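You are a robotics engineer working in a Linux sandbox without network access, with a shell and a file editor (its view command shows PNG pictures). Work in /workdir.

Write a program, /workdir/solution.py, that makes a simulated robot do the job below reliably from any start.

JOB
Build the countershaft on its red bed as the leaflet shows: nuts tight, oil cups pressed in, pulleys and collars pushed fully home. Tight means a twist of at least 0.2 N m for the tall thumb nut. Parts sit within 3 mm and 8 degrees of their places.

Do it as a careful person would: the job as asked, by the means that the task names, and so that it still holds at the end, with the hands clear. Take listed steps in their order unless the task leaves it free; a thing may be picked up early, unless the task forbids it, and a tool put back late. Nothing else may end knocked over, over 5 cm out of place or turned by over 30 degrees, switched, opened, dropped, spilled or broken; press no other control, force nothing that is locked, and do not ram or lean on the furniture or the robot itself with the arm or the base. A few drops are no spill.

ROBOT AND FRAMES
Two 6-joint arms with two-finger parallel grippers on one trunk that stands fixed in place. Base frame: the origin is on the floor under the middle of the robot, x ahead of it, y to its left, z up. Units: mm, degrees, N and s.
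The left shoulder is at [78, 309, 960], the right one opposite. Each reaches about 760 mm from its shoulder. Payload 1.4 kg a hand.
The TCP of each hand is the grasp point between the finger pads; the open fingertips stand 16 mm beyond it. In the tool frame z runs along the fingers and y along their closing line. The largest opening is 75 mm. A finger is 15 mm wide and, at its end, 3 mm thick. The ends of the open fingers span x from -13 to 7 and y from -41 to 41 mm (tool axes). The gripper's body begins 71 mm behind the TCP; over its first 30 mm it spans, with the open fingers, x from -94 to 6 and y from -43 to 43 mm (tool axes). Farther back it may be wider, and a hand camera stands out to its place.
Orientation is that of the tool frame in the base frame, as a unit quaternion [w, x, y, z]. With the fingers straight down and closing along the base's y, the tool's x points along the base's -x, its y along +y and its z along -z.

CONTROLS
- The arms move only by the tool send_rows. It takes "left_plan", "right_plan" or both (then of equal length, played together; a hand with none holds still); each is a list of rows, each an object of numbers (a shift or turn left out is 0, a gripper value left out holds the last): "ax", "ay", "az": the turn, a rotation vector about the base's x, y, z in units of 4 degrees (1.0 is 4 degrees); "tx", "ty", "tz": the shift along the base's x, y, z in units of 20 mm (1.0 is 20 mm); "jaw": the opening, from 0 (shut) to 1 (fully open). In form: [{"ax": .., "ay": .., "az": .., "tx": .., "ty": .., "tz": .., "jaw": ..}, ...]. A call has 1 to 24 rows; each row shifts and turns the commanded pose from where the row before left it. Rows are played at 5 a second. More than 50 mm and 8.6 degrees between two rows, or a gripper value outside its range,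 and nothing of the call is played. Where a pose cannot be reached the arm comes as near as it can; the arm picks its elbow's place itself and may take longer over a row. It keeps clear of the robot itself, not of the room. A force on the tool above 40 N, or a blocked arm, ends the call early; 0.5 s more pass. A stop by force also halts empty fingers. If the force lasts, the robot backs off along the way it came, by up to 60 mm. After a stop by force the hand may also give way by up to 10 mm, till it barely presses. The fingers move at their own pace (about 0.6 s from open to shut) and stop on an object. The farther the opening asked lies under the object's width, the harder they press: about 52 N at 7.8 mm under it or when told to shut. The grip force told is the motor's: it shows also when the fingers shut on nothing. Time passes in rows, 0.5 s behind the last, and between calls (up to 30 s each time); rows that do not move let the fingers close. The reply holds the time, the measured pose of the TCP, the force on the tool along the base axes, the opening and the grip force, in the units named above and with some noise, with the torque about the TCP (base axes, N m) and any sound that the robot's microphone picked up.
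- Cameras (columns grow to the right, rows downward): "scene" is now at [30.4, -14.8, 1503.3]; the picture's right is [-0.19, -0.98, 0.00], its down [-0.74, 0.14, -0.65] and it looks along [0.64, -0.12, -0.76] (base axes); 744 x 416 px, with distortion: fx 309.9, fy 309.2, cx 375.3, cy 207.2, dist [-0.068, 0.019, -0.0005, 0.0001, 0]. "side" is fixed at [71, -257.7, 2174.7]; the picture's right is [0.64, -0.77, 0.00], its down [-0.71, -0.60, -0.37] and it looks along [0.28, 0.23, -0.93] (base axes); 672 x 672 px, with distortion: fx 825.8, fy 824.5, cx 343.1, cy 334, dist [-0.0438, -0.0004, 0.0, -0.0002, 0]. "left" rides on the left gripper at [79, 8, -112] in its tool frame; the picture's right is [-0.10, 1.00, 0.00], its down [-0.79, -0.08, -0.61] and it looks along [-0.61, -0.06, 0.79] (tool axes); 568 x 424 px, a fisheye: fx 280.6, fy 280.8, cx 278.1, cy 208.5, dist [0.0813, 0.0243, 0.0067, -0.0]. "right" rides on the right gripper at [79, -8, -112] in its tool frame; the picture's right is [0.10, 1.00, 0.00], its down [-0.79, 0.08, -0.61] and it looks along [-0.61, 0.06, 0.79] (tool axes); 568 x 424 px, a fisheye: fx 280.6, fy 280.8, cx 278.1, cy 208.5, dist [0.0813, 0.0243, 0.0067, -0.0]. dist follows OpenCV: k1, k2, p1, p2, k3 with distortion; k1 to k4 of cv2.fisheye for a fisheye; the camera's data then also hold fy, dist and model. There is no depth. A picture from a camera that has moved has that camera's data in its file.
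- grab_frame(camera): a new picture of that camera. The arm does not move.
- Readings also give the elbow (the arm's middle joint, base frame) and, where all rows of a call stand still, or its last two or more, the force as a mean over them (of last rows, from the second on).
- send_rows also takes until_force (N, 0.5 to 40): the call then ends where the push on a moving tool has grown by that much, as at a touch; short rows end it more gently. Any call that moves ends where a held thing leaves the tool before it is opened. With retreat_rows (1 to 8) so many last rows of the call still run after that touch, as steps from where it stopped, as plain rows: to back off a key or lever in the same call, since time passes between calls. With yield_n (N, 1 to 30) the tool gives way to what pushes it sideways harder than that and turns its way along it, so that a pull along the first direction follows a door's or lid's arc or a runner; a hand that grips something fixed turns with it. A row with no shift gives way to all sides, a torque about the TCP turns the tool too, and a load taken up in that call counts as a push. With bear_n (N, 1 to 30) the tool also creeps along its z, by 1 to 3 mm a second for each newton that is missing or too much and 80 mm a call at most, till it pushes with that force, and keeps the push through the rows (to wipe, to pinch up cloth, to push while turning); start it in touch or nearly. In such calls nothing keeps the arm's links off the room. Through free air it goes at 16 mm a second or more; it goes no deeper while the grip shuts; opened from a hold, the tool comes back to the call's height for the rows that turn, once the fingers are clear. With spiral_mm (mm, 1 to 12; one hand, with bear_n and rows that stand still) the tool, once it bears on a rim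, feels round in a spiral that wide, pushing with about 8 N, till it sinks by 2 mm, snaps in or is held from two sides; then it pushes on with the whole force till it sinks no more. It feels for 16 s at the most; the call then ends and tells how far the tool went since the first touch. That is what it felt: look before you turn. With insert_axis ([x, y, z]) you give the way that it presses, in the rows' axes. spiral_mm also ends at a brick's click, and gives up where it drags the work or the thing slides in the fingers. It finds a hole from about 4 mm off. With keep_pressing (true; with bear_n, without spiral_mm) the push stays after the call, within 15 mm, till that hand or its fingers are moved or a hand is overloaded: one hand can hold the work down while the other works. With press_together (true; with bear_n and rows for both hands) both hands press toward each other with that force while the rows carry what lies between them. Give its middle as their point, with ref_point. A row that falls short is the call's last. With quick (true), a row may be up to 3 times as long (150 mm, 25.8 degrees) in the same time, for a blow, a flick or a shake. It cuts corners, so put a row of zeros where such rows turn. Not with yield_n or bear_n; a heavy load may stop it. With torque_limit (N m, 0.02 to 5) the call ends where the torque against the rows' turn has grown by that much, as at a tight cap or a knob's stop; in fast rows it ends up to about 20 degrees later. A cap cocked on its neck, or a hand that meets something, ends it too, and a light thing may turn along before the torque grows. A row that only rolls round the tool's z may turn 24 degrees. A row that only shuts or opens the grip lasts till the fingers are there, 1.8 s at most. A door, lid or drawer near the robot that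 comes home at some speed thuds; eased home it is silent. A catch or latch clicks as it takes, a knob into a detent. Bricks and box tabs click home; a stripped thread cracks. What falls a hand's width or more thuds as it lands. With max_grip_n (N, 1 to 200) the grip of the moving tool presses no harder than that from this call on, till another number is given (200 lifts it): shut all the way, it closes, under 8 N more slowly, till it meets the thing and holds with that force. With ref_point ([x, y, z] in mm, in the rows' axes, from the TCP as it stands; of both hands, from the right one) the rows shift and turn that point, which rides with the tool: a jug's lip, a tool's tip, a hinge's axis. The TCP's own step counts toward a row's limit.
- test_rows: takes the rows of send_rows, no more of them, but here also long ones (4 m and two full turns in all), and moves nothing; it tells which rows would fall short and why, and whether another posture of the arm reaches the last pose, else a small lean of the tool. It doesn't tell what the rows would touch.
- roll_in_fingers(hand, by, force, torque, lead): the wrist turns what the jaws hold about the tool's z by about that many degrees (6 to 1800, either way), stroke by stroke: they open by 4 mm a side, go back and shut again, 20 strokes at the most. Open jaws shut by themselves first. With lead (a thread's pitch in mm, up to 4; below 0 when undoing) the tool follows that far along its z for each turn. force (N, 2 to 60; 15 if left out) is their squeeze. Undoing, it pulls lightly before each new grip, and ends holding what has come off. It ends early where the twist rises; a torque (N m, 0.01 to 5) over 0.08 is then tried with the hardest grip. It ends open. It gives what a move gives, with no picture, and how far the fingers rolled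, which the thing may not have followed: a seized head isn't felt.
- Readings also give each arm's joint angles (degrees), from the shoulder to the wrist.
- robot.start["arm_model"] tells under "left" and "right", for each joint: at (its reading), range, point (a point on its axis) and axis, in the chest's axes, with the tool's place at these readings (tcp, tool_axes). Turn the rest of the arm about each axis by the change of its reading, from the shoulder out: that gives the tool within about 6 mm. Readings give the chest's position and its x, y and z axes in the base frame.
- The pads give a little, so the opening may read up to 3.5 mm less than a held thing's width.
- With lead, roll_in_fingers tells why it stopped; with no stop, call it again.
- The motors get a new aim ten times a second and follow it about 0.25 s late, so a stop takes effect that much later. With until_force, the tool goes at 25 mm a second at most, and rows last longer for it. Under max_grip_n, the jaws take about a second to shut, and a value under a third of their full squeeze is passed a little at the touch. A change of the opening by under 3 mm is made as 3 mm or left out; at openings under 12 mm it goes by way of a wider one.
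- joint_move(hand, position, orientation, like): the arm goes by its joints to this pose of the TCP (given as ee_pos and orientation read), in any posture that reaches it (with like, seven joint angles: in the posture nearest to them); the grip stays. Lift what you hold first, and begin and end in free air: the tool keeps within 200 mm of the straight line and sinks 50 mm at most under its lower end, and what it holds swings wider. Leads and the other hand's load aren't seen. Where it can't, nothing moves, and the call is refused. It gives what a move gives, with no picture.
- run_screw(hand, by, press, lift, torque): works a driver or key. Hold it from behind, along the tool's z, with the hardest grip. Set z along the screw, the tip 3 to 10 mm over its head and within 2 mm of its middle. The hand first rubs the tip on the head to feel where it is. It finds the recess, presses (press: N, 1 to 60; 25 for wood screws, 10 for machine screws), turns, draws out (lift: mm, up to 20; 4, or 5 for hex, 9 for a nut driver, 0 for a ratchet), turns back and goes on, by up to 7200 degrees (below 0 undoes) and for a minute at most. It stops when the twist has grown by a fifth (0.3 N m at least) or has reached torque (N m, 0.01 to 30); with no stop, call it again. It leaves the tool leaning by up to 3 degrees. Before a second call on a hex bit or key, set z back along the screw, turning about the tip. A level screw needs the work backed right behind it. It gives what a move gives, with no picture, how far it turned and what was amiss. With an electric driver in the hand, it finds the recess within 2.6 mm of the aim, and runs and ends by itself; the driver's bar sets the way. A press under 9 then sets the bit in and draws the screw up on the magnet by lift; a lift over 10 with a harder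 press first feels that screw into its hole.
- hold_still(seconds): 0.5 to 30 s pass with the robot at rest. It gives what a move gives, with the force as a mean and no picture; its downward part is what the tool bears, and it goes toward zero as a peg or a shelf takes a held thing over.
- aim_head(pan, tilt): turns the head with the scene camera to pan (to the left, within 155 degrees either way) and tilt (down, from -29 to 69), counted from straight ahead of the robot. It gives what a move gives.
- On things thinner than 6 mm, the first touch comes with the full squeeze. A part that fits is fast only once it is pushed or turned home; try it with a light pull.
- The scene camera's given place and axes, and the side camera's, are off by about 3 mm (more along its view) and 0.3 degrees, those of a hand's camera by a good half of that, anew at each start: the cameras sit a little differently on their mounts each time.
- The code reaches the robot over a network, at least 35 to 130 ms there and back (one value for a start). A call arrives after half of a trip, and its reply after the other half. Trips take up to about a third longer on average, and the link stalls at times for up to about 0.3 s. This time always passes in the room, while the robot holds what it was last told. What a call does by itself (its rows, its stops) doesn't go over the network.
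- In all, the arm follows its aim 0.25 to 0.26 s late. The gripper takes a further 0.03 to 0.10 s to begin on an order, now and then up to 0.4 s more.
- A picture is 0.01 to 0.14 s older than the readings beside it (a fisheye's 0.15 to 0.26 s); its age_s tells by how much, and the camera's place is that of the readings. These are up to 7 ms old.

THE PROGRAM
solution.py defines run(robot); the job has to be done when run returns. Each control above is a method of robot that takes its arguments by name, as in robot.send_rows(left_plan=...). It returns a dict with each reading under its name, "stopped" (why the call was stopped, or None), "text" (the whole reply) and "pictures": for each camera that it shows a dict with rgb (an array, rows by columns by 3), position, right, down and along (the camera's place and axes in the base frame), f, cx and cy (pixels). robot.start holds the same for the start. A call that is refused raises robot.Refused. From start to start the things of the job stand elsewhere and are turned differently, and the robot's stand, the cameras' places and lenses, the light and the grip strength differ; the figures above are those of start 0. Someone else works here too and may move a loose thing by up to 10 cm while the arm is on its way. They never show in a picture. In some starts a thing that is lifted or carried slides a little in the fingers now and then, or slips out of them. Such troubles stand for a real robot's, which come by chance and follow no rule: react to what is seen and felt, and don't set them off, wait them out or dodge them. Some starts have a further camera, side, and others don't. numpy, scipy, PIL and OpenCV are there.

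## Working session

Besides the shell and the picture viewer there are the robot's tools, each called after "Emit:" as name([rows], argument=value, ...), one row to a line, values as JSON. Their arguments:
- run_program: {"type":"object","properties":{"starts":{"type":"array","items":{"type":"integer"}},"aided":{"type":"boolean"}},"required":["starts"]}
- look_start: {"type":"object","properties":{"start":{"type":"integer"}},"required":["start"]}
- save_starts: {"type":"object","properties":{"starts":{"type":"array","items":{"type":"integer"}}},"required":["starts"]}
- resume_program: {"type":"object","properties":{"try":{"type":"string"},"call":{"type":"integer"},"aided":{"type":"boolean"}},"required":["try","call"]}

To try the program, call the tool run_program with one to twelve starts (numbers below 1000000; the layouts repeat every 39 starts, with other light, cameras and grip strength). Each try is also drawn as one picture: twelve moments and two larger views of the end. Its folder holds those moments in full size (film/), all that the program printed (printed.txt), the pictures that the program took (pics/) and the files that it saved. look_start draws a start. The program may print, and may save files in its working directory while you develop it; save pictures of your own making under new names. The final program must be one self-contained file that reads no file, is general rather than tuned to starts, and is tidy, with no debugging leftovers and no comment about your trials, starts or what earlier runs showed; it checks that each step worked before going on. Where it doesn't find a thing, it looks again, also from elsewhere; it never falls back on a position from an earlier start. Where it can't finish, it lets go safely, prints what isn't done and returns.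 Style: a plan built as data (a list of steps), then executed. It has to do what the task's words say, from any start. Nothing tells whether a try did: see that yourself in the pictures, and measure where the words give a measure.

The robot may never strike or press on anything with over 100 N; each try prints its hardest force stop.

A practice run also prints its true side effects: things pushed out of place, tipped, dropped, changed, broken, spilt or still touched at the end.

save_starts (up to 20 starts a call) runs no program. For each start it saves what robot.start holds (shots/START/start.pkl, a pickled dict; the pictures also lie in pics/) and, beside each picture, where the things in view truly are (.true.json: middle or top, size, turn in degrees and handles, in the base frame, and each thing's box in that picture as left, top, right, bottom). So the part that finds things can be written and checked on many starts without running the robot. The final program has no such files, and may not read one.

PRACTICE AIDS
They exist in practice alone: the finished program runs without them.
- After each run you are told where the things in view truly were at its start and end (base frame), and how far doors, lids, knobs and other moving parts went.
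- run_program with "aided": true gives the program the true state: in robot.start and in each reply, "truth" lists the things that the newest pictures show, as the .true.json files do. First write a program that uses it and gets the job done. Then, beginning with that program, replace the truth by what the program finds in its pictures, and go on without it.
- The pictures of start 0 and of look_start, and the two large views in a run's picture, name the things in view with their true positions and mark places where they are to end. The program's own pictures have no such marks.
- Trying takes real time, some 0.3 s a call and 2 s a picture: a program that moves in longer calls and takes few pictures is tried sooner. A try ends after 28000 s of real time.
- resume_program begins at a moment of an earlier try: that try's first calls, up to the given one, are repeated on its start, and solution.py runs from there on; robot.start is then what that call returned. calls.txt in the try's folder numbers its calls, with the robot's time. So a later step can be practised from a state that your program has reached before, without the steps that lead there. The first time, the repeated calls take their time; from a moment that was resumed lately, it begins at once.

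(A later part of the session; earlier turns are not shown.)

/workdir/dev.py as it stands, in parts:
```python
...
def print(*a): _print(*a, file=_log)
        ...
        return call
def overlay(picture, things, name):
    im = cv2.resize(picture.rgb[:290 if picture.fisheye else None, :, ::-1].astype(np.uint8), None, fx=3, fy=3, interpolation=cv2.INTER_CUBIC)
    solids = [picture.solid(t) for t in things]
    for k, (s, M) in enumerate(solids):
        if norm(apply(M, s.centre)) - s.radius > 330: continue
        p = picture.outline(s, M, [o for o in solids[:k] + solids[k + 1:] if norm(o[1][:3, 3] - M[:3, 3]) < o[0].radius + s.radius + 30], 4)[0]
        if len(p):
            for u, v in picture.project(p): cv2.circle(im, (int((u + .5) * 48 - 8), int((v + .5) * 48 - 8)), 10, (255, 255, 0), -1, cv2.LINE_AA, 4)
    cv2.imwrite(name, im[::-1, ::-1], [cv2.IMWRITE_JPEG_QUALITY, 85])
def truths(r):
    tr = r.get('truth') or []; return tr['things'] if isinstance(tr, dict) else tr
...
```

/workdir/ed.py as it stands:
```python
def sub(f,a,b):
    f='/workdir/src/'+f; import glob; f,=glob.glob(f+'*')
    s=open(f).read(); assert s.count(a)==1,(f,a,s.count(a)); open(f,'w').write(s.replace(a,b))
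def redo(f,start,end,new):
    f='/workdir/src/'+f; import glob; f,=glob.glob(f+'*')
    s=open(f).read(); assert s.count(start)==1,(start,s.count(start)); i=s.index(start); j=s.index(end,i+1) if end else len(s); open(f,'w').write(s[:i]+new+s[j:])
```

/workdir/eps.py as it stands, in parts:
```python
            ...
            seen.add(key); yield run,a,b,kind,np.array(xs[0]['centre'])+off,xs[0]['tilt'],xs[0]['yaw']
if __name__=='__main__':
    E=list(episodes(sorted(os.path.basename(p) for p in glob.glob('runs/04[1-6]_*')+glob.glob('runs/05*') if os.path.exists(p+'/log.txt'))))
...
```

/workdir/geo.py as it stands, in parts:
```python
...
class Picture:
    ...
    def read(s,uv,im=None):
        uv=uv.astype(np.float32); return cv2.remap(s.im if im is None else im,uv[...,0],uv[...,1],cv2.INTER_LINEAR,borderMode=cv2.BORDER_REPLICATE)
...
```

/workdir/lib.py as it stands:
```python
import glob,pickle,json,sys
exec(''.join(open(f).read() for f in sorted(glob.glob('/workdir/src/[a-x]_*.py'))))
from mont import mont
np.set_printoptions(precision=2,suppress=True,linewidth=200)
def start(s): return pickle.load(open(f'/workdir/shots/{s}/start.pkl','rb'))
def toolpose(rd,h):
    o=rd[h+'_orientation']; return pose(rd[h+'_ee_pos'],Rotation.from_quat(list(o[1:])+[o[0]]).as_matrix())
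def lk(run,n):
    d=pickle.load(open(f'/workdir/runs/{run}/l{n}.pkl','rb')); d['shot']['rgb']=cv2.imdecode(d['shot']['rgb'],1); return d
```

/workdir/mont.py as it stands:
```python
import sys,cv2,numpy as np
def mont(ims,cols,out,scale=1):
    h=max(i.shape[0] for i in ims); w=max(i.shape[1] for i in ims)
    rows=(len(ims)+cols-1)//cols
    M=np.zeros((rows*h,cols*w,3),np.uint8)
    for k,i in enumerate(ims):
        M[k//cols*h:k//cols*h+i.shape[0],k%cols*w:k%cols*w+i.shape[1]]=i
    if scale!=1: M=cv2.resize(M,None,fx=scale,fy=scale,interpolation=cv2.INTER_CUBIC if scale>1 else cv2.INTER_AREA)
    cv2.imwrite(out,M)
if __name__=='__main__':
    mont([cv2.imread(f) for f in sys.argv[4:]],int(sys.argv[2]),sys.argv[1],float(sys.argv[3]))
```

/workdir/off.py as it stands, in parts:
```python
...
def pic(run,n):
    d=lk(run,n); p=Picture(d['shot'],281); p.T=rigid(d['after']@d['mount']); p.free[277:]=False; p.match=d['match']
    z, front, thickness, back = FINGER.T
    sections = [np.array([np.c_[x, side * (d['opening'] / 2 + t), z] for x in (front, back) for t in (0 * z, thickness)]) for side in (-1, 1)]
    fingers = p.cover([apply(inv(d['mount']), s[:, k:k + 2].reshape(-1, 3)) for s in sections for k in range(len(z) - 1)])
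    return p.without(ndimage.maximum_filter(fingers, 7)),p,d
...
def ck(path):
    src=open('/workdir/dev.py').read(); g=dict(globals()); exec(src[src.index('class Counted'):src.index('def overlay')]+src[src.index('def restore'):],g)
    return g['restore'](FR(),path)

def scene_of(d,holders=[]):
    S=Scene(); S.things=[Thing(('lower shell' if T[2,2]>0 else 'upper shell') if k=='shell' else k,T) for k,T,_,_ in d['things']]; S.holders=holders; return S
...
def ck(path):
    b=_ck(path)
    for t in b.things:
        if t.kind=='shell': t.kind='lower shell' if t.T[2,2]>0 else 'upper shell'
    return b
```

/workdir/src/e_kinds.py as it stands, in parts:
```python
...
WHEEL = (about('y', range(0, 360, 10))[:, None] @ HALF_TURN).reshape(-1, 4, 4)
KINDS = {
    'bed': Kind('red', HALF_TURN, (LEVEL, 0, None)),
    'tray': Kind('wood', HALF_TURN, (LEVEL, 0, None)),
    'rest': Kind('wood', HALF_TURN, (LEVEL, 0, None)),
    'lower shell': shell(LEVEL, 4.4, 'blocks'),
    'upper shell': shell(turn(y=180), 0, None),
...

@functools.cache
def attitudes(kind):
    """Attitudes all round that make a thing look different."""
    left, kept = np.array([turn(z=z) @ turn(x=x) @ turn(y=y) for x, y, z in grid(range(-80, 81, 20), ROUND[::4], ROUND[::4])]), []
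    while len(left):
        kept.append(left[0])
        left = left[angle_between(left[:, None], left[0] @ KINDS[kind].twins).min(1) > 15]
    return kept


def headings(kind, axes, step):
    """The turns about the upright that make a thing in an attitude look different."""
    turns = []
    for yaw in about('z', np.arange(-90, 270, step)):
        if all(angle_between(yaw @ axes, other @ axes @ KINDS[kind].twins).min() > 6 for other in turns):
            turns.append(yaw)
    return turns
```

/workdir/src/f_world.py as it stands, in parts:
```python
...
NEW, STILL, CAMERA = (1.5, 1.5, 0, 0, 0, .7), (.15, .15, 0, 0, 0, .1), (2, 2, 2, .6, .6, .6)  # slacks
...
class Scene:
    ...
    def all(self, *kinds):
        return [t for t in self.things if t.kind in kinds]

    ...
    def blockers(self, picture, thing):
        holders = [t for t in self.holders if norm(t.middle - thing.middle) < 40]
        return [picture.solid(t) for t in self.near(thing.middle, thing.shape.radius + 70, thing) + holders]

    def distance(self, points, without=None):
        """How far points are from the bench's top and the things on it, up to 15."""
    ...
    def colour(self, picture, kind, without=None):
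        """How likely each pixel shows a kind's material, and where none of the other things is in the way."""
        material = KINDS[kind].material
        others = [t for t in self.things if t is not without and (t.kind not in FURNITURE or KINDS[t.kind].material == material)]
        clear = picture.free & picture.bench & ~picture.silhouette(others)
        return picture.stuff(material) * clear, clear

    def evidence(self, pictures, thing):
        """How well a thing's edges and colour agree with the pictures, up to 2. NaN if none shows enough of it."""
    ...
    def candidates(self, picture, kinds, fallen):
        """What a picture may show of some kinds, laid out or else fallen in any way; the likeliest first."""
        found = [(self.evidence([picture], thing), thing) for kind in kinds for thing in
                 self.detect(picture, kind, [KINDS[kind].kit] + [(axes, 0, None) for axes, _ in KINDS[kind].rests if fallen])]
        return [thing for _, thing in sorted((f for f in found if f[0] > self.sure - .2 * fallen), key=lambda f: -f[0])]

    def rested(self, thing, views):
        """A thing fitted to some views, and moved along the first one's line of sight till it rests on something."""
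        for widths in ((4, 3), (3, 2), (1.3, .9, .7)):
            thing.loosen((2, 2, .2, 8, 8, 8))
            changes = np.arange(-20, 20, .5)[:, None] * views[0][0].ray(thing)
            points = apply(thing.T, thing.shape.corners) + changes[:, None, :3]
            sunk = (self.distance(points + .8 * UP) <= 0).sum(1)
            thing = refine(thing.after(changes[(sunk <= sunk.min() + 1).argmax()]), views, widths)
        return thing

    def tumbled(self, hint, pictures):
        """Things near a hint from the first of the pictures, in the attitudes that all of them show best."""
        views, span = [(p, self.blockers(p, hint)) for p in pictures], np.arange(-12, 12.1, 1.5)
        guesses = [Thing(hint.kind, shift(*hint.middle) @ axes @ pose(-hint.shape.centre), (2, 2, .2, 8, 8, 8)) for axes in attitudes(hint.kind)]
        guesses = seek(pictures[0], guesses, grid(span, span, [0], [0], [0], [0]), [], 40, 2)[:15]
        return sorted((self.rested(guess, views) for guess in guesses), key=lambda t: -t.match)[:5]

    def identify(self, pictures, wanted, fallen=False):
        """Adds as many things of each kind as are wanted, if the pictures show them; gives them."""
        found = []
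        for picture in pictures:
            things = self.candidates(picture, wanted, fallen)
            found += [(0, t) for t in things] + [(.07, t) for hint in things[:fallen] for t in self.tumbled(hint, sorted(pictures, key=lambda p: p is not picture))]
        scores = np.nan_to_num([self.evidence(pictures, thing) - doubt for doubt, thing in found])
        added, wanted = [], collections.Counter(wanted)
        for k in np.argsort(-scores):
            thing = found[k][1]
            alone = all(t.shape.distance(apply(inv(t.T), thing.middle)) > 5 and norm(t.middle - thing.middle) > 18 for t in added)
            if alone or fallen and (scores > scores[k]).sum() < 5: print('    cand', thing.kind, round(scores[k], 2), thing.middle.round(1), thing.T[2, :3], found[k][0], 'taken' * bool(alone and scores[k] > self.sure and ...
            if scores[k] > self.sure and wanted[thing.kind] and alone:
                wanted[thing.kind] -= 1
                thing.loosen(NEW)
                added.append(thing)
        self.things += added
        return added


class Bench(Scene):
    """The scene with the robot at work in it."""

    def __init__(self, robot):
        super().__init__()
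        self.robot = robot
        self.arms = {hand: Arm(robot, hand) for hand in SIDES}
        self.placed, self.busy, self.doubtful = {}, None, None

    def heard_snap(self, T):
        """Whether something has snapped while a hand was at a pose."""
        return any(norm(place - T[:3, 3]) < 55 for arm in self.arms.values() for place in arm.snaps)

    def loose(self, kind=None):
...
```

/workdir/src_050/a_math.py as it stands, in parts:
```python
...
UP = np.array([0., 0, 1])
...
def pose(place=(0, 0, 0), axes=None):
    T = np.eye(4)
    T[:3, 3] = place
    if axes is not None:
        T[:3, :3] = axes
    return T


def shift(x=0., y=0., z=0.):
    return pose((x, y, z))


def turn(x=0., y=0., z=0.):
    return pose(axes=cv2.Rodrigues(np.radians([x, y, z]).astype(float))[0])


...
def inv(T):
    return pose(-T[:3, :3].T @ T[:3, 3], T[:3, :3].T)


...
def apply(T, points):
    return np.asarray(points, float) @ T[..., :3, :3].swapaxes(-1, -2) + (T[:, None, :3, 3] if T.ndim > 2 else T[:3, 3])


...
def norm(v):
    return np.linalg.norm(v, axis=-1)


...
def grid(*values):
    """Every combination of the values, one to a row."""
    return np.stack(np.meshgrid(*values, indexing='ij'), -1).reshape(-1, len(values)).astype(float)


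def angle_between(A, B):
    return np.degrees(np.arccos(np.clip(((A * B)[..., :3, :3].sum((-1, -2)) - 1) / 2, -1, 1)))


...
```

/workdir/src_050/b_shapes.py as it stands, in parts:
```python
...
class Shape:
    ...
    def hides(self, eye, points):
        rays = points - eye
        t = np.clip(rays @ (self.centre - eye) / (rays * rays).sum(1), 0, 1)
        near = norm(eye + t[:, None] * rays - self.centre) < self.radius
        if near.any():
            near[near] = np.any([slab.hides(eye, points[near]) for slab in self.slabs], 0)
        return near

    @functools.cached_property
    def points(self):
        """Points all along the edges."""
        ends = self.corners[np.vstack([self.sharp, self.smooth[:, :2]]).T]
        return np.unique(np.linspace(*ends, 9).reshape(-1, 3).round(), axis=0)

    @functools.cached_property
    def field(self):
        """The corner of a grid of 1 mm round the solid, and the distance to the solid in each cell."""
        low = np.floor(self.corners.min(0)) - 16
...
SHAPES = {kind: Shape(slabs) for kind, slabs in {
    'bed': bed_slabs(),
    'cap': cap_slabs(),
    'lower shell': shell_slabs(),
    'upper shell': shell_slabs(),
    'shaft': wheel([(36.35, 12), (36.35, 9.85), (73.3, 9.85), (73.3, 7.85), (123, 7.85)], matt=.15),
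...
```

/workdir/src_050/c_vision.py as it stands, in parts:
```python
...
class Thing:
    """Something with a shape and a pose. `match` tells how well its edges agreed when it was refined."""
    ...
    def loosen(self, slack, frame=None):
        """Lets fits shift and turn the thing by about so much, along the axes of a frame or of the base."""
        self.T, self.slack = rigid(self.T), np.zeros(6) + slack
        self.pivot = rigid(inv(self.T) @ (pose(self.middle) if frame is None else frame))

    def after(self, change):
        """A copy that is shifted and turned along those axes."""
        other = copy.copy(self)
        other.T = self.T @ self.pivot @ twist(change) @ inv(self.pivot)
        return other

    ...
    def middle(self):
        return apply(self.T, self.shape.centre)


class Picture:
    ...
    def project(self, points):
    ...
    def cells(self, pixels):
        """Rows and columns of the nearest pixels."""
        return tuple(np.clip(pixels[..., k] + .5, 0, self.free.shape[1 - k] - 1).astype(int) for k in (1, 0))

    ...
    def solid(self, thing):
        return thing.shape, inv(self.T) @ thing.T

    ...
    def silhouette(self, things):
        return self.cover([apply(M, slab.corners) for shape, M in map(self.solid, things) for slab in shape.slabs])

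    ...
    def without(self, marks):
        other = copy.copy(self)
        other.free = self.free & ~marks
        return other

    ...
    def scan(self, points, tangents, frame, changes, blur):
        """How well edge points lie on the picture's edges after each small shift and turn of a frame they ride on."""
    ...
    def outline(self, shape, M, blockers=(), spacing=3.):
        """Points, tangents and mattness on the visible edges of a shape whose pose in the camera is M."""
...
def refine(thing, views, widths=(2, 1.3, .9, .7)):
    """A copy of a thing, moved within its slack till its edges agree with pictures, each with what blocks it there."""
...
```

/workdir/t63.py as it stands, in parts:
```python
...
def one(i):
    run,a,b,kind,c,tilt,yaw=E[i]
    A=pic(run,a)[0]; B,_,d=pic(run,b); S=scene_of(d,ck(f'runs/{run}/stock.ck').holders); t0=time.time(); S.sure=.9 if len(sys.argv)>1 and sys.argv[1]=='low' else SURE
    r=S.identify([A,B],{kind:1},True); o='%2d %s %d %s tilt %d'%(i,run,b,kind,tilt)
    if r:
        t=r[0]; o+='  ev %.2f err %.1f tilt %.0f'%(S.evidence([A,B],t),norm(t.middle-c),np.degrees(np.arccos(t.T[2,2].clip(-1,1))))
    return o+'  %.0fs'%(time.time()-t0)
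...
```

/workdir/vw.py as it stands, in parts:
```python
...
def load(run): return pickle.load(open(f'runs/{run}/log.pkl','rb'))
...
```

```bash
cd /workdir && cat > t64.py <<'E'
from eps import *
import lib,time,sys
lib.print=lambda *a:0
E=pickle.load(open('eps.pkl','rb'))
src=open('dev.py').read(); exec(src[src.index('def overlay'):src.index('def truths')])
def crop(P,t,c):
    overlay(P,[t],'/tmp/o.jpg'); im=cv2.imread('/tmp/o.jpg')[::-1,::-1]; u,v=(P.project(apply(inv(P.T),c[None]))[0]*3).astype(int)
    im=cv2.copyMakeBorder(im,150,150,150,150,0); return im[v:v+300,u:u+300][::-1,::-1]
rows=[]
for i,looks in ((36,(20,21,22,23)),(29,(38,39,40,41))):
    run,a,b,kind,c,tilt,yaw=E[i]
    Ps=[pic(run,n)[0] for n in looks]; S=scene_of(lk(run,b),ck(f'runs/{run}/stock.ck').holders)
    h=Thing(kind,shift(*c)); views=[(p,S.blockers(p,h)) for p in Ps]; R=[]
    for ax in attitudes(kind):
        if abs(np.degrees(np.arccos(ax[2,2]))-tilt)<12:
            R.append(refine(Thing(kind,shift(*c)@ax@pose(-h.shape.centre),(1,1,1,8,8,8)),views,(4,3,2,1.3,.9,.7)))
    R.sort(key=lambda t:-t.match)
    for t in R[:3]: builtins.print(round(t.match,2),(t.middle-c).round(1),t.T[2,:3],[round(S.evidence([p],t),2) for p in Ps], S.distance(apply(t.T,t.shape.corners)).min())
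    rows.append(np.hstack([crop(p,R[0],c) for p in Ps]))
    builtins.print([[(round(S.evidence([p],t),2),(t.middle-c).round()) for t in S.candidates(p,{kind:1},True)[:1]] for p in Ps])
cv2.imwrite('v/m.jpg',np.vstack(rows))
E
python3 t64.py
```

```text
0.56 [ 0.2 -0.2 -0. ] [-0.62 -0.47  0.62] [np.float64(1.13), nan, np.float64(1.34), np.float64(1.29)] -0.20010141003422177
0.51 [ 3.3 -2.4 -4.4] [-0.81 -0.53  0.25] [np.float64(0.95), nan, np.float64(1.03), np.float64(0.99)] -8.334176339238411
0.45 [-0.5  0.2 -0.4] [-0.58 -0.56  0.59] [np.float64(1.05), nan, np.float64(1.24), np.float64(0.97)] -1.523121172147853
[[], [], [(np.float64(0.98), array([11., -1., -1.]))], []]
0.65 [-1.1  0.6  0. ] [0.38 0.   0.93] [np.float64(1.49), np.float64(1.44), np.float64(1.5), np.float64(1.29)] 3.0
0.64 [-1.1  0.6  0. ] [0.38 0.01 0.93] [np.float64(1.49), np.float64(1.43), np.float64(1.5), np.float64(1.3)] 3.0
0.64 [-1.1  0.6  0. ] [0.38 0.01 0.93] [np.float64(1.49), np.float64(1.43), np.float64(1.49), np.float64(1.3)] 3.0
[[(np.float64(1.04), array([ 5.,  1., -6.]))], [(np.float64(0.97), array([19.,  2., -6.]))], [(np.float64(1.0), array([-7.,  1., -1.]))], [(np.float64(0.88), array([20.,  1., -6.]))]]
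```

View /workdir/v/m.jpg

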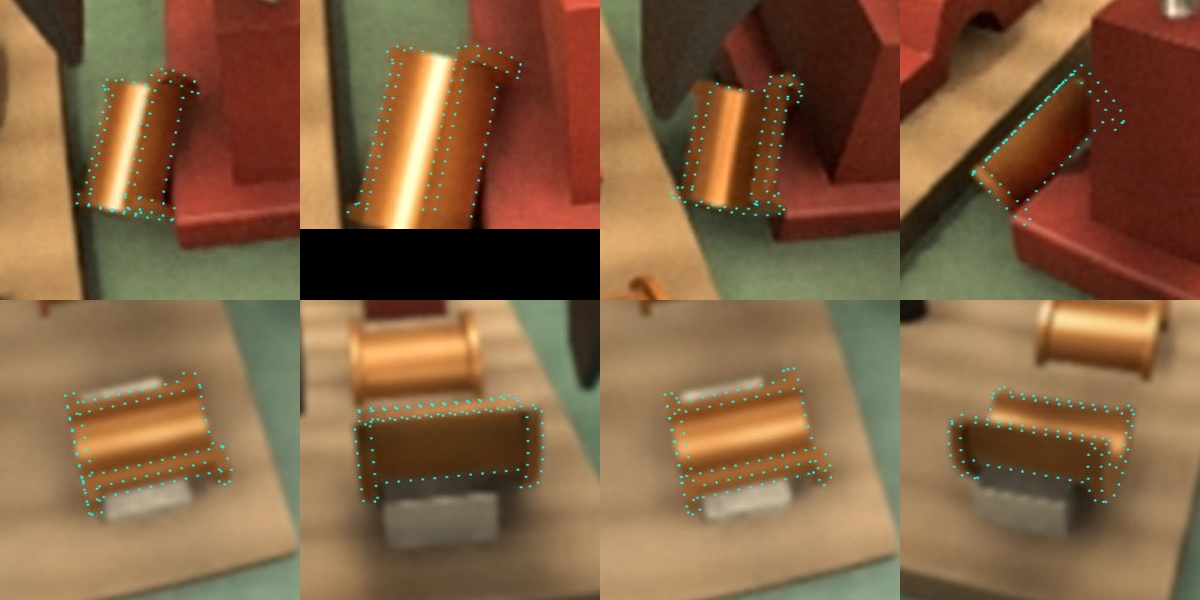

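```bash
cd /workdir && cat > t65.py <<'E'
from eps import *
import lib,time,sys
lib.print=lambda *a:0
E=pickle.load(open('eps.pkl','rb'))
def one(i):
    run,a,b,kind,c,tilt,yaw=E[i]
    Ps=[pic(run,n)[0] for n in (a,b)]; S=scene_of(lk(run,b),ck(f'runs/{run}/stock.ck').holders)
    S.sure=.7; hs=[t for p in Ps for t in S.candidates(p,{kind:1},True)[:3]]
    h=max(hs,key=lambda t:np.nan_to_num(S.evidence(Ps,t))); o='%d %s hint %s'%(i,kind,(h.middle-c).round())
    views=[(p,S.blockers(p,h)) for p in Ps]
    for step,blur,mask,nb in ((3,2.5,0,0),(3,2.5,1,0),(3,2,1,1),(2,1.5,1,0)):
        t0=time.time(); span=np.arange(-12,12.1,step); ch=grid(span,span,span,[0],[0],[0]); ch=ch[norm(ch)<14]; tries=[]
        Qs=[p.without(ndimage.maximum_filter(S.colour(p,kind)[0],7)<.4) if mask else p for p in Ps]
        for ax in attitudes(kind):
            g=Thing(kind,shift(*h.middle)@ax@pose(-h.shape.centre),(2,2,2,8,8,8))
            sc=sum(q.scan(*p.outline(*p.solid(g),bl*nb,4)[:2],p.solid(g)[1]@g.pivot,ch,blur) for q,(p,bl) in zip(Qs,views))
            tries.append((sc.max(),g.after(ch[sc.argmax()])))
        tries.sort(key=lambda t:-t[0]); t1=time.time()
        R=[refine(t,views,(4,3,2,1.3,.9,.7)) for _,t in tries[:40]]
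        ok=[k for k,t in enumerate(R) if norm(t.middle-c)<2.5 and (KINDS[kind].twins is WHEEL or abs(np.degrees(np.arccos(t.T[2,2]))-tilt)<5)]
        top=sorted(R,key=lambda t:-t.match)[:6]; best=max(top,key=lambda t:np.nan_to_num(S.evidence(Ps,t)))
        o+=' | %s n%d %s %.2f %.0f+%.0fs'%(ok[:1],len(ok),'OK' if R.index(best) in ok else '%.1f'%norm(best.middle-c),S.evidence(Ps,best),t1-t0,time.time()-t1)
    return o
if __name__=='__main__':
    import multiprocessing as mp
    with mp.Pool(2) as p:
        for o in p.imap(one,[int(x) for x in sys.argv[1:]]): builtins.print(o)
E
OMP_NUM_THREADS=1 python3 t65.py 36 29 3 6 15 19 31 35 34 27
```

```text
36 lower shell hint [ 6. -4. -9.] | [] n0 15.2 1.16 4+1s | [] n0 15.2 1.16 4+1s | [30] n1 15.2 1.16 5+1s | [26] n1 14.5 1.01 7+1s
29 lower shell hint [-7.  1. -1.] | [] n0 11.4 1.26 5+1s | [18] n2 OK 1.42 4+1s | [22] n2 OK 1.32 5+1s | [2] n4 OK 1.42 8+1s
3 lower shell hint [ 1.  2. -0.] | [3] n4 OK 1.59 4+1s | [2] n4 OK 1.58 4+2s | [1] n4 OK 1.58 6+1s | [1] n4 OK 1.58 7+1s
6 lower shell hint [ 3. -0. -7.] | [6] n2 OK 1.61 4+1s | [5] n2 OK 1.61 4+1s | [2] n2 OK 1.61 5+1s | [2] n2 OK 1.61 7+1s
15 lower shell hint [ 4.  1. -6.] | [11] n5 OK 1.52 4+1s | [6] n6 OK 1.52 4+1s | [6] n8 OK 1.52 5+1s | [5] n6 OK 1.52 7+1s
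19 oil cup hint [ 3. -1. -5.] | [23] n1 OK 1.43 1+1s | [9] n4 OK 1.43 0+1s | [5] n5 OK 1.43 0+1s | [10] n4 OK 1.43 1+1s
31 lower shell hint [-4. -1.  4.] | [9] n4 OK 1.51 4+1s | [13] n2 OK 1.51 4+1s | [10] n3 OK 1.51 4+1s | [9] n3 OK 1.51 7+1s
35 vee pulley hint [-3. -1. -0.] | [] n0 3.4 1.31 1+2s | [] n0 3.4 1.31 0+2s | [] n0 3.4 1.31 0+2s | [] n0 3.4 1.31 1+2s
34 collar hint [-1. -0. -0.] | [0] n4 OK 1.37 1+1s | [0] n8 OK 1.37 0+1s | [0] n8 OK 1.37 0+1s | [0] n7 OK 1.38 0+1s
27 upper shell hint [1. 0. 0.] | [6] n5 OK 1.23 4+1s | [8] n8 OK 1.24 4+1s | [7] n7 OK 1.24 5+1s | [8] n8 OK 1.23 7+1s
```

```bash
cd /workdir && cat > t65.py <<'E'
from eps import *
import lib,time,sys
lib.print=lambda *a:0
E=pickle.load(open('eps.pkl','rb'))
e=E[36]; E+= [(e[0],20,22)+e[3:],(e[0],20,23)+e[3:],(e[0],25,26)+e[3:],(e[0],29,31)+e[3:]]
def one(i):
    run,a,b,kind,c,tilt,yaw=E[i]
    Ps=[pic(run,n)[0] for n in (a,b)]; S=scene_of(lk(run,b),ck(f'runs/{run}/stock.ck').holders)
    S.sure=.7; hs=[t for p in Ps for t in S.candidates(p,{kind:1},True)[:3]]
    h=max(hs,key=lambda t:np.nan_to_num(S.evidence(Ps,t))); o='%d %s hint %s'%(i,kind,(h.middle-c).round())
    views=[(p,S.blockers(p,h)) for p in Ps]
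    for step,blur,N,second in ((3,3,150,0),(3,3,100,1),(2,2,100,1)):
        t0=time.time(); span=np.arange(-15,15.1,step); ch=grid(span,span,span,[0],[0],[0]); ch=ch[norm(ch)<16]; tries=[]
        Qs=[p.without(ndimage.maximum_filter(S.colour(p,kind)[0],7)<.4) for p in Ps]
        def scan(g,ch,blur,nb):
            sc=sum(q.scan(*p.outline(*p.solid(g),bl*nb,4)[:2],p.solid(g)[1]@g.pivot,ch,blur) for q,(p,bl) in zip(Qs,views))
            return sc.max(),g.after(ch[sc.argmax()])
        tries=[scan(Thing(kind,shift(*h.middle)@ax@pose(-h.shape.centre),(2,2,2,8,8,8)),ch,blur,0) for ax in attitudes(kind)]
        sunk=lambda t,d:(S.distance(apply(t.T,t.shape.corners)+d*UP)<=0).mean()>.02
        tries=sorted([t for t in tries if not sunk(t[1],6)],key=lambda t:-t[0])[:N]; t1=time.time()
        if second:
            ch=grid(*[(-2,0,2)]*3,*[(-10,-5,0,5,10)]*3)
            tries=sorted([scan(t,ch,1.3,1) for _,t in tries],key=lambda t:-t[0])[:30]
        R=[refine(t,views,(4,3,2,1.3,.9,.7)[2*second:]) for _,t in tries]
        ok=[k for k,t in enumerate(R) if norm(t.middle-c)<3.5 and (KINDS[kind].twins is WHEEL or abs(np.degrees(np.arccos(t.T[2,2]))-tilt)<5)]
        top=sorted([t for t in R if not sunk(t,2.5)],key=lambda t:-t.match)[:6]; best=max(top,key=lambda t:np.nan_to_num(S.evidence(Ps,t)))
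        o+=' | %s n%d %s %.2f %.0f+%.0fs'%(ok[:1],len(ok),'OK' if R.index(best) in ok else '%.1f'%norm(best.middle-c),S.evidence(Ps,best),t1-t0,time.time()-t1)
    return o
if __name__=='__main__':
    import multiprocessing as mp
    with mp.Pool(2) as p:
        for o in p.imap(one,[int(x) for x in sys.argv[1:]]): builtins.print(o)
E
OMP_NUM_THREADS=1 python3 t65.py 36 42 43 44 45 29 3 6 15 19 31 35
```

```text
36 lower shell hint [ 6. -4. -9.] | [] n0 5.9 0.98 7+2s | [] n0 7.0 0.99 6+1s | [] n0 5.7 0.96 10+1s
42 lower shell hint [ 3.  7. -9.] | [] n0 15.2 0.89 7+3s | [] n0 6.8 1.13 6+2s | [] n0 6.7 1.14 10+2s
43 lower shell hint [ 3.  8. -9.] | [98] n1 5.8 0.76 6+4s | [] n0 6.1 0.90 6+2s | [0] n1 OK 1.20 11+2s
44 lower shell hint [ 6.  3. -1.] | [] n0 10.8 0.95 6+5s | [] n0 10.0 1.05 7+2s | [0] n1 OK 1.32 12+2smultiprocessing.pool.RemoteTraceback: 
"""
Traceback (most recent call last):
  File "/workdir/t65.py", line 10, in one
    h=max(hs,key=lambda t:np.nan_to_num(S.evidence(Ps,t))); o='%d %s hint %s'%(i,kind,(h.middle-c).round())
ValueError: max() iterable argument is empty
"""

The above exception was the direct cause of the following exception:

Traceback (most recent call last):
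  File "/workdir/t65.py", line 32, in <module>
    for o in p.imap(one,[int(x) for x in sys.argv[1:]]): builtins.print(o)
             ~~~~~~^^^^^^^^^^^^^^^^^^^^^^^^^^^^^^^^^^^^
ValueError: max() iterable argument is empty
```

```bash
cd /workdir && cat > t66.py <<'E'
from eps import *
E=pickle.load(open('eps.pkl','rb'))
def crop(P,im,c):
    im=cv2.resize(im,None,fx=2,fy=2); u,v=(P.project(apply(inv(P.T),c[None]))[0]*2).astype(int)
    im=cv2.copyMakeBorder(im,90,90,90,90,0); return im[v:v+180,u:u+180][::-1,::-1]
rows=[[],[]]
for i,looks in ((36,(20,22,23,25,26)),(29,(40,41))):
    run,a,b,kind,c,tilt,yaw=E[i]; S=scene_of(lk(run,b))
    for n in looks:
        p=pic(run,n)[0]; rows[0].append(crop(p,p.rgb[...,::-1].astype(np.uint8),c)); rows[1].append(crop(p,np.dstack([(255*S.colour(p,kind)[0]).astype(np.uint8)]*3),c))
cv2.imwrite('v/m.jpg',np.vstack([np.hstack(r) for r in rows]))
E
python3 t66.py
```

```text
(no output)
```

View /workdir/v/m.jpg

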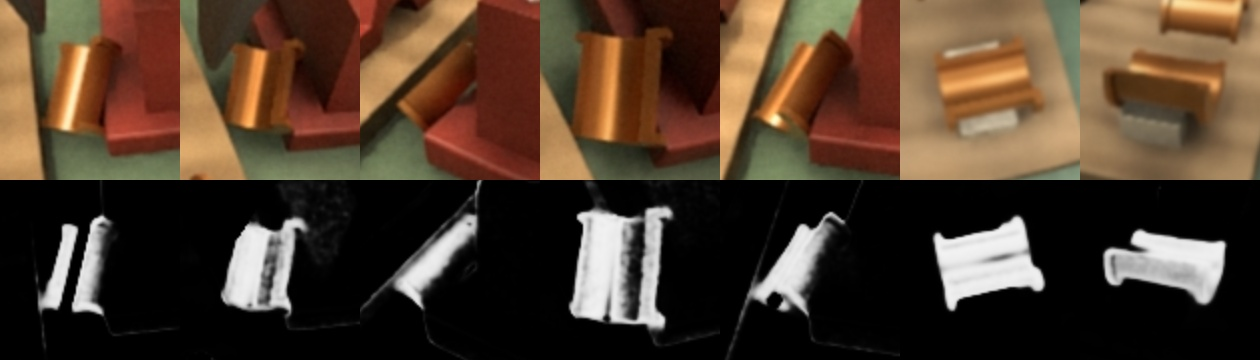

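```bash
cd /workdir && cat > t65.py <<'E'
from eps import *
import lib,time,sys
lib.print=lambda *a:0
E=pickle.load(open('eps.pkl','rb'))
e=E[36]; E+= [(e[0],20,22)+e[3:],(e[0],20,23)+e[3:],(e[0],25,26)+e[3:]]
def overlap(p,colour,clear,g,shifts):
    own=np.argwhere(p.silhouette([g])[::3,::3])[:,::-1]*3
    px=p.project(apply(inv(p.T),g.middle+shifts))-p.project(apply(inv(p.T),g.middle[None]))
    c=p.cells(own+px[:,None]); return colour[c].sum(1)*9,clear[c].sum(1)*9
def one(i):
    run,a,b,kind,c,tilt,yaw=E[i]
    Ps=[pic(run,n)[0] for n in (a,b)]; S=scene_of(lk(run,b),ck(f'runs/{run}/stock.ck').holders)
    S.sure=.7; hs=[t for p in Ps for t in S.candidates(p,{kind:1},True)[:3]]
    h=max(hs,key=lambda t:np.nan_to_num(S.evidence(Ps,t))); o='%d %s hint %s'%(i,kind,(h.middle-c).round())
    views=[(p,S.blockers(p,h)) for p in Ps]
    cols=[(ndimage.grey_closing(cl,7),cr) for cl,cr in (S.colour(p,kind) for p in Ps)]
    tot=[cl[ndimage.maximum_filter(p.silhouette([h]),41)].sum() for p,(cl,_) in zip(Ps,cols)]
    t0=time.time(); span=np.arange(-15,15.1,3); ch=grid(span,span,span,[0],[0],[0]); ch=ch[norm(ch)<16]; first=[]
    for ax in attitudes(kind):
        g=Thing(kind,shift(*h.middle)@ax@pose(-h.shape.centre),(2,2,2,8,8,8)); sc=0
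        for p,(cl,cr),T in zip(Ps,cols,tot):
            x,y=overlap(p,cl,cr,g,ch[:,:3]); sc=sc+x/(y+T)
        first.append((sc.max(),g.after(ch[sc.argmax()])))
    sunk=lambda t,d:(S.distance(apply(t.T,t.shape.corners)+d*UP)<=0).mean()>.02
    first=sorted([t for t in first if not sunk(t[1],8)],key=lambda t:-t[0]); o+=' %.0fs'%(time.time()-t0)
    for N,w in ((60,0),(150,0),(150,1)):
        t1=time.time()
        def scan(g,ch,blur):
            sc=sum(p.scan(*p.outline(*p.solid(g),bl,4)[:2],p.solid(g)[1]@g.pivot,ch,blur) for p,bl in views)
            return sc.max(),g.after(ch[sc.argmax()])
        ch=grid(*[(-4,-2,0,2,4)]*3,*[(-8,0,8)]*3)
        tries=sorted([(s+w*s0,g) for s0,t in first[:N] for s,g in [scan(t,ch,1.5)]],key=lambda t:-t[0])[:30]
        R=[refine(t,views,(3,2,1.3,.9,.7)) for _,t in tries]
        ok=[k for k,t in enumerate(R) if norm(t.middle-c)<3.5 and (KINDS[kind].twins is WHEEL or abs(np.degrees(np.arccos(t.T[2,2]))-tilt)<5)]
        top=sorted([t for t in R if not sunk(t,3)] or R,key=lambda t:-t.match)[:8]; best=max(top,key=lambda t:np.nan_to_num(S.evidence(Ps,t)))
        o+=' | %s n%d %s %.2f %.0fs'%(ok[:1],len(ok),'OK' if R.index(best) in ok else '%.1f'%norm(best.middle-c),S.evidence(Ps,best),time.time()-t1)
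    return o
if __name__=='__main__':
    import multiprocessing as mp
    with mp.Pool(2) as p:
        for o in p.imap(one,[int(x) for x in sys.argv[1:]]): builtins.print(o)
E
OMP_NUM_THREADS=1 python3 t65.py 36 42 43 44 29 3 6 15 19 31 35 27
```

```text
36 lower shell hint [ 6. -4. -9.] 7s | [6] n6 OK 1.31 2s | [7] n4 OK 1.31 3s | [5] n4 OK 1.31 2s
42 lower shell hint [ 3.  7. -9.] 7s | [3] n3 OK 1.24 2s | [4] n3 OK 1.24 3s | [1] n3 OK 1.24 3s
43 lower shell hint [ 3.  8. -9.] 6s | [6] n2 OK 1.20 2s | [9] n2 OK 1.20 3s | [7] n2 OK 1.20 3s
44 lower shell hint [ 6.  3. -1.] 7s | [0] n6 OK 1.33 2s | [0] n7 OK 1.33 3s | [0] n7 OK 1.33 3s
29 lower shell hint [-7.  1. -1.] 7s | [0] n2 OK 1.41 2s | [0] n2 OK 1.41 3s | [1] n2 OK 1.41 3s
3 lower shell hint [ 1.  2. -0.] 7s | [0] n6 OK 1.59 2s | [0] n6 OK 1.59 3s | [0] n6 OK 1.59 3s
6 lower shell hint [ 3. -0. -7.] 7s | [2] n14 OK 1.61 2s | [2] n9 OK 1.62 3s | [1] n11 OK 1.62 3s
15 lower shell hint [ 4.  1. -6.] 7s | [1] n2 OK 1.52 2s | [1] n4 OK 1.52 3s | [1] n4 OK 1.52 3s
19 oil cup hint [ 3. -1. -5.] 1s | [6] n5 OK 1.43 1s | [6] n5 OK 1.43 1s | [4] n5 OK 1.43 1s
31 lower shell hint [-4. -1.  4.] 6s | [7] n1 OK 1.50 2s | [9] n3 OK 1.50 2s | [5] n3 OK 1.50 2s
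35 vee pulley hint [-3. -1. -0.] 1s | [0] n2 4.7 0.93 2s | [0] n2 4.7 0.93 2s | [0] n2 4.7 0.93 2s
27 upper shell hint [1. 0. 0.] 6s | [1] n7 OK 1.23 2s | [1] n7 OK 1.23 3s | [1] n8 OK 1.23 3s
```

```bash
cd /workdir && python3 - <<'E'
from ed import *
redo('e','@functools.cache\ndef attitudes','def headings','''@functools.cache
def attitudes(kind):
    """Attitudes all round that make a thing look different."""
    step, rolls = (min(500 / SHAPES[kind].radius, 15), [0]) if KINDS[kind].twins is WHEEL else (20, range(0, 360, 20))
    left, kept = np.array([turn(z=z) @ turn(x=x * step) @ turn(y=y) for x, y, z in grid(range(-7, 8), rolls, np.arange(0, 360, step))]), []
    while len(left):
        kept.append(left[0])
        left = left[angle_between(left[:, None], left[0] @ KINDS[kind].twins).min(1) > .75 * step]
    return kept


''')
redo('f','    def rested(self','class Bench','''    def tumbled(self, hint, pictures):
        """Things near a hint, in any attitude, that best cover the pictures' colour and then fit their edges."""
        def cover(guess):
            return sum(p.overlap(guess, shifts[:, :3], *patch) for p, patch in zip(pictures, patches))

        def edges(guess):
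            return sum(p.scan(*p.outline(*p.solid(guess), blockers, 4)[:2], p.solid(guess)[1] @ guess.pivot, twists, 1.5) for p, blockers in views)

        def sunk(guess, depth):
            return (self.distance(apply(guess.T, guess.shape.corners) + depth * UP) <= 0).mean() > .02

        views, patches = [(p, self.blockers(p, hint)) for p in pictures], []
        for picture in pictures:
            colour, clear = self.colour(picture, hint.kind)
            patches.append((ndimage.grey_closing(colour, 7) * ndimage.maximum_filter(picture.silhouette([hint]), 41), clear))
        shifts, twists = grid(*[range(-12, 13, 3)] * 3, *[[0]] * 3), grid(*[range(-4, 5, 2)] * 3, *[np.arange(-1, 2) * 210 / hint.shape.radius] * 3)
        guesses = [Thing(hint.kind, pose(hint.middle) @ axes @ pose(-hint.shape.centre), (2, 2, 2, 8, 8, 8)) for axes in attitudes(hint.kind)]
        for judge, changes, count in ((cover, shifts, 80), (edges, twists, 30)):
            tries = [(scores.max(), guess.after(changes[scores.argmax()])) for guess, scores in zip(guesses, map(judge, guesses))]
            guesses = [guess for _, guess in sorted(tries, key=lambda t: -t[0]) if not sunk(guess, 8)][:count]
        fits = [refine(guess, views, (3, 2, 1.3, .9, .7)) for guess in guesses]
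        return sorted((t for t in fits if not sunk(t, 3)), key=lambda t: -t.match)[:8]

    def identify(self, pictures, wanted, fallen=False):
        """Adds as many things of each kind as are wanted, if the pictures show them; gives them. Of fallen things it
        adds only the likeliest."""
        found = [(self.evidence(pictures, t), t) for picture in pictures for t in self.candidates(picture, wanted, fallen)]
        found = sorted((f for f in found if f[0] > 0), key=lambda f: -f[0])
        for hint in {t.kind: t for _, t in found[::-1] * fallen}.values():
            found += [(self.evidence(pictures, t) - .07, t) for t in self.tumbled(hint, pictures)]
        added, wanted = [], collections.Counter(wanted)
        if fallen: print('    cand', [(t.kind, round(s, 2), t.middle.round(1), t.T[2, :3]) for s, t in sorted(found, key=lambda f: -np.nan_to_num(f[0]))[:2]])  #D
        for _, thing in sorted((f for f in found if f[0] > self.sure), key=lambda f: -f[0])[:1 if fallen else None]:
            if wanted[thing.kind] and all(t.shape.distance(apply(inv(t.T), thing.middle)) > 5 and norm(t.middle - thing.middle) > 18 for t in added):
                print('    cand', thing.kind, round(_, 2), thing.middle.round(1), 'taken')  #D
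                wanted[thing.kind] -= 1
                thing.loosen(NEW)
                added.append(thing)
        self.things += added
        return added


''')
sub('c','''    @functools.cached_property
    def bench(self):''','''    def overlap(self, thing, shifts, colour, clear):
        """How well a thing covers a patch of colour after each of some shifts. Only the clear pixels count."""
        pixels = self.project(apply(inv(self.T), thing.middle + np.vstack([shifts, [0, 0, 0]])))
        cells = self.cells(3 * np.argwhere(self.silhouette([thing]).T[::3, ::3]) + (pixels[:-1] - pixels[-1])[:, None])
        return colour[cells].sum(1) / (clear[cells].sum(1) + colour.sum() / 9 + 1)

    @functools.cached_property
    def bench(self):''')
sub('f','self.sure - .2 * fallen','self.sure - .33 * fallen')
E
OMP_NUM_THREADS=1 python3 t63.py
```

```text
 0 044_start57 51 cap tilt 0  ev 1.73 err 1.0 tilt 0  27s
 1 044_start57 155 spacer tilt 2  ev 1.37 err 0.5 tilt 0  4s
 2 044_start57 160 spacer tilt 2  ev 1.36 err 1.1 tilt 0  3s
 3 045_start10 20 lower shell tilt 11  ev 1.58 err 0.8 tilt 11  13s
 4 045_start10 114 cap tilt 0  ev 1.71 err 1.7 tilt 0  18s
 5 045_start10 206 spacer tilt 64  ev 1.37 err 2.3 tilt 0  3s
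 6 045_start13 20 lower shell tilt 154  ev 1.62 err 1.1 tilt 154  13s
 7 045_start13 33 lower shell tilt 175  ev 1.64 err 0.4 tilt 175  11s
 8 045_start13 40 lower shell tilt 11  ev 1.39 err 0.9 tilt 11  11s
 9 045_start13 76 cap tilt 0  ev 1.72 err 0.7 tilt 0  21s
10 045_start3 20 lower shell tilt 11  ev 1.48 err 1.3 tilt 11  13s
11 045_start3 50 lower shell tilt 11  ev 1.61 err 1.4 tilt 11  12s
12 045_start3 67 shaft tilt 82  ev 1.09 err 0.6 tilt 0  27s
13 045_start40 47 lower shell tilt 180  ev 1.67 err 1.5 tilt 180  14s
14 045_start40 79 nut tilt 90  ev 1.60 err 2.1 tilt 90  6s
15 045_start6 26 lower shell tilt 158  ev 1.51 err 0.3 tilt 158  12s
16 045_start6 33 lower shell tilt 11  ev 1.27 err 0.7 tilt 11  11s
17 045_start8 58 cap tilt 90  ev 1.70 err 0.3 tilt 90  20s
18 045_start8 80 cap tilt 0  ev 1.71 err 0.6 tilt 0  19s
19 045_start8 161 oil cup tilt 118  ev 1.41 err 0.6 tilt 117  4s
20 045_start8 175 spacer tilt 90  ev 1.54 err 0.9 tilt 90  3s
21 045_start9 33 shaft tilt 111  18s
22 046_start16 17 oil cup tilt 0  ev 1.48 err 3.1 tilt 0  4s
23 046_start19 25 lower shell tilt 1  ev 1.62 err 0.3 tilt 0  12s
24 046_start19 38 shaft tilt 8  ev 1.27 err 0.9 tilt 0  23s
25 046_start19 84 nut tilt 0  ev 1.56 err 1.0 tilt 0  7s
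26 046_start20 47 upper shell tilt 11  ev 1.52 err 0.9 tilt 11  12s
27 046_start20 60 upper shell tilt 90  ev 1.23 err 0.9 tilt 90  11s
28 046_start20 69 upper shell tilt 180  ev 1.54 err 0.5 tilt 180  12s
29 046_start21 41 lower shell tilt 23  ev 1.42 err 1.3 tilt 23  12s
30 046_start21 51 lower shell tilt 11  ev 1.48 err 1.7 tilt 13  11s
31 046_start21 64 lower shell tilt 11  ev 1.50 err 2.2 tilt 13  11s
32 046_start21 76 lower shell tilt 11  ev 1.49 err 0.6 tilt 11  11s
33 046_start21 112 cap tilt 0  ev 1.68 err 0.7 tilt 0  20s
34 046_start21 234 collar tilt 6  ev 1.37 err 0.7 tilt 0  2s
35 046_start23 158 vee pulley tilt 6  ev 1.30 err 3.1 tilt 0  8s
36 050_start31 23 lower shell tilt 51  ev 1.35 err 0.3 tilt 52  11s
37 050_start32 59 cap tilt 0  ev 1.73 err 2.5 tilt 0  23s
38 050_start32 65 cap tilt 0  ev 1.71 err 1.0 tilt 0  22s
39 050_start32 138 oil cup tilt 180  ev 1.45 err 1.1 tilt 180  4s
40 050_start32 159 oil cup tilt 87  ev 1.39 err 0.4 tilt 90  3s
41 050_start36 86 nut tilt 0  ev 1.57 err 0.3 tilt 0  5s
```

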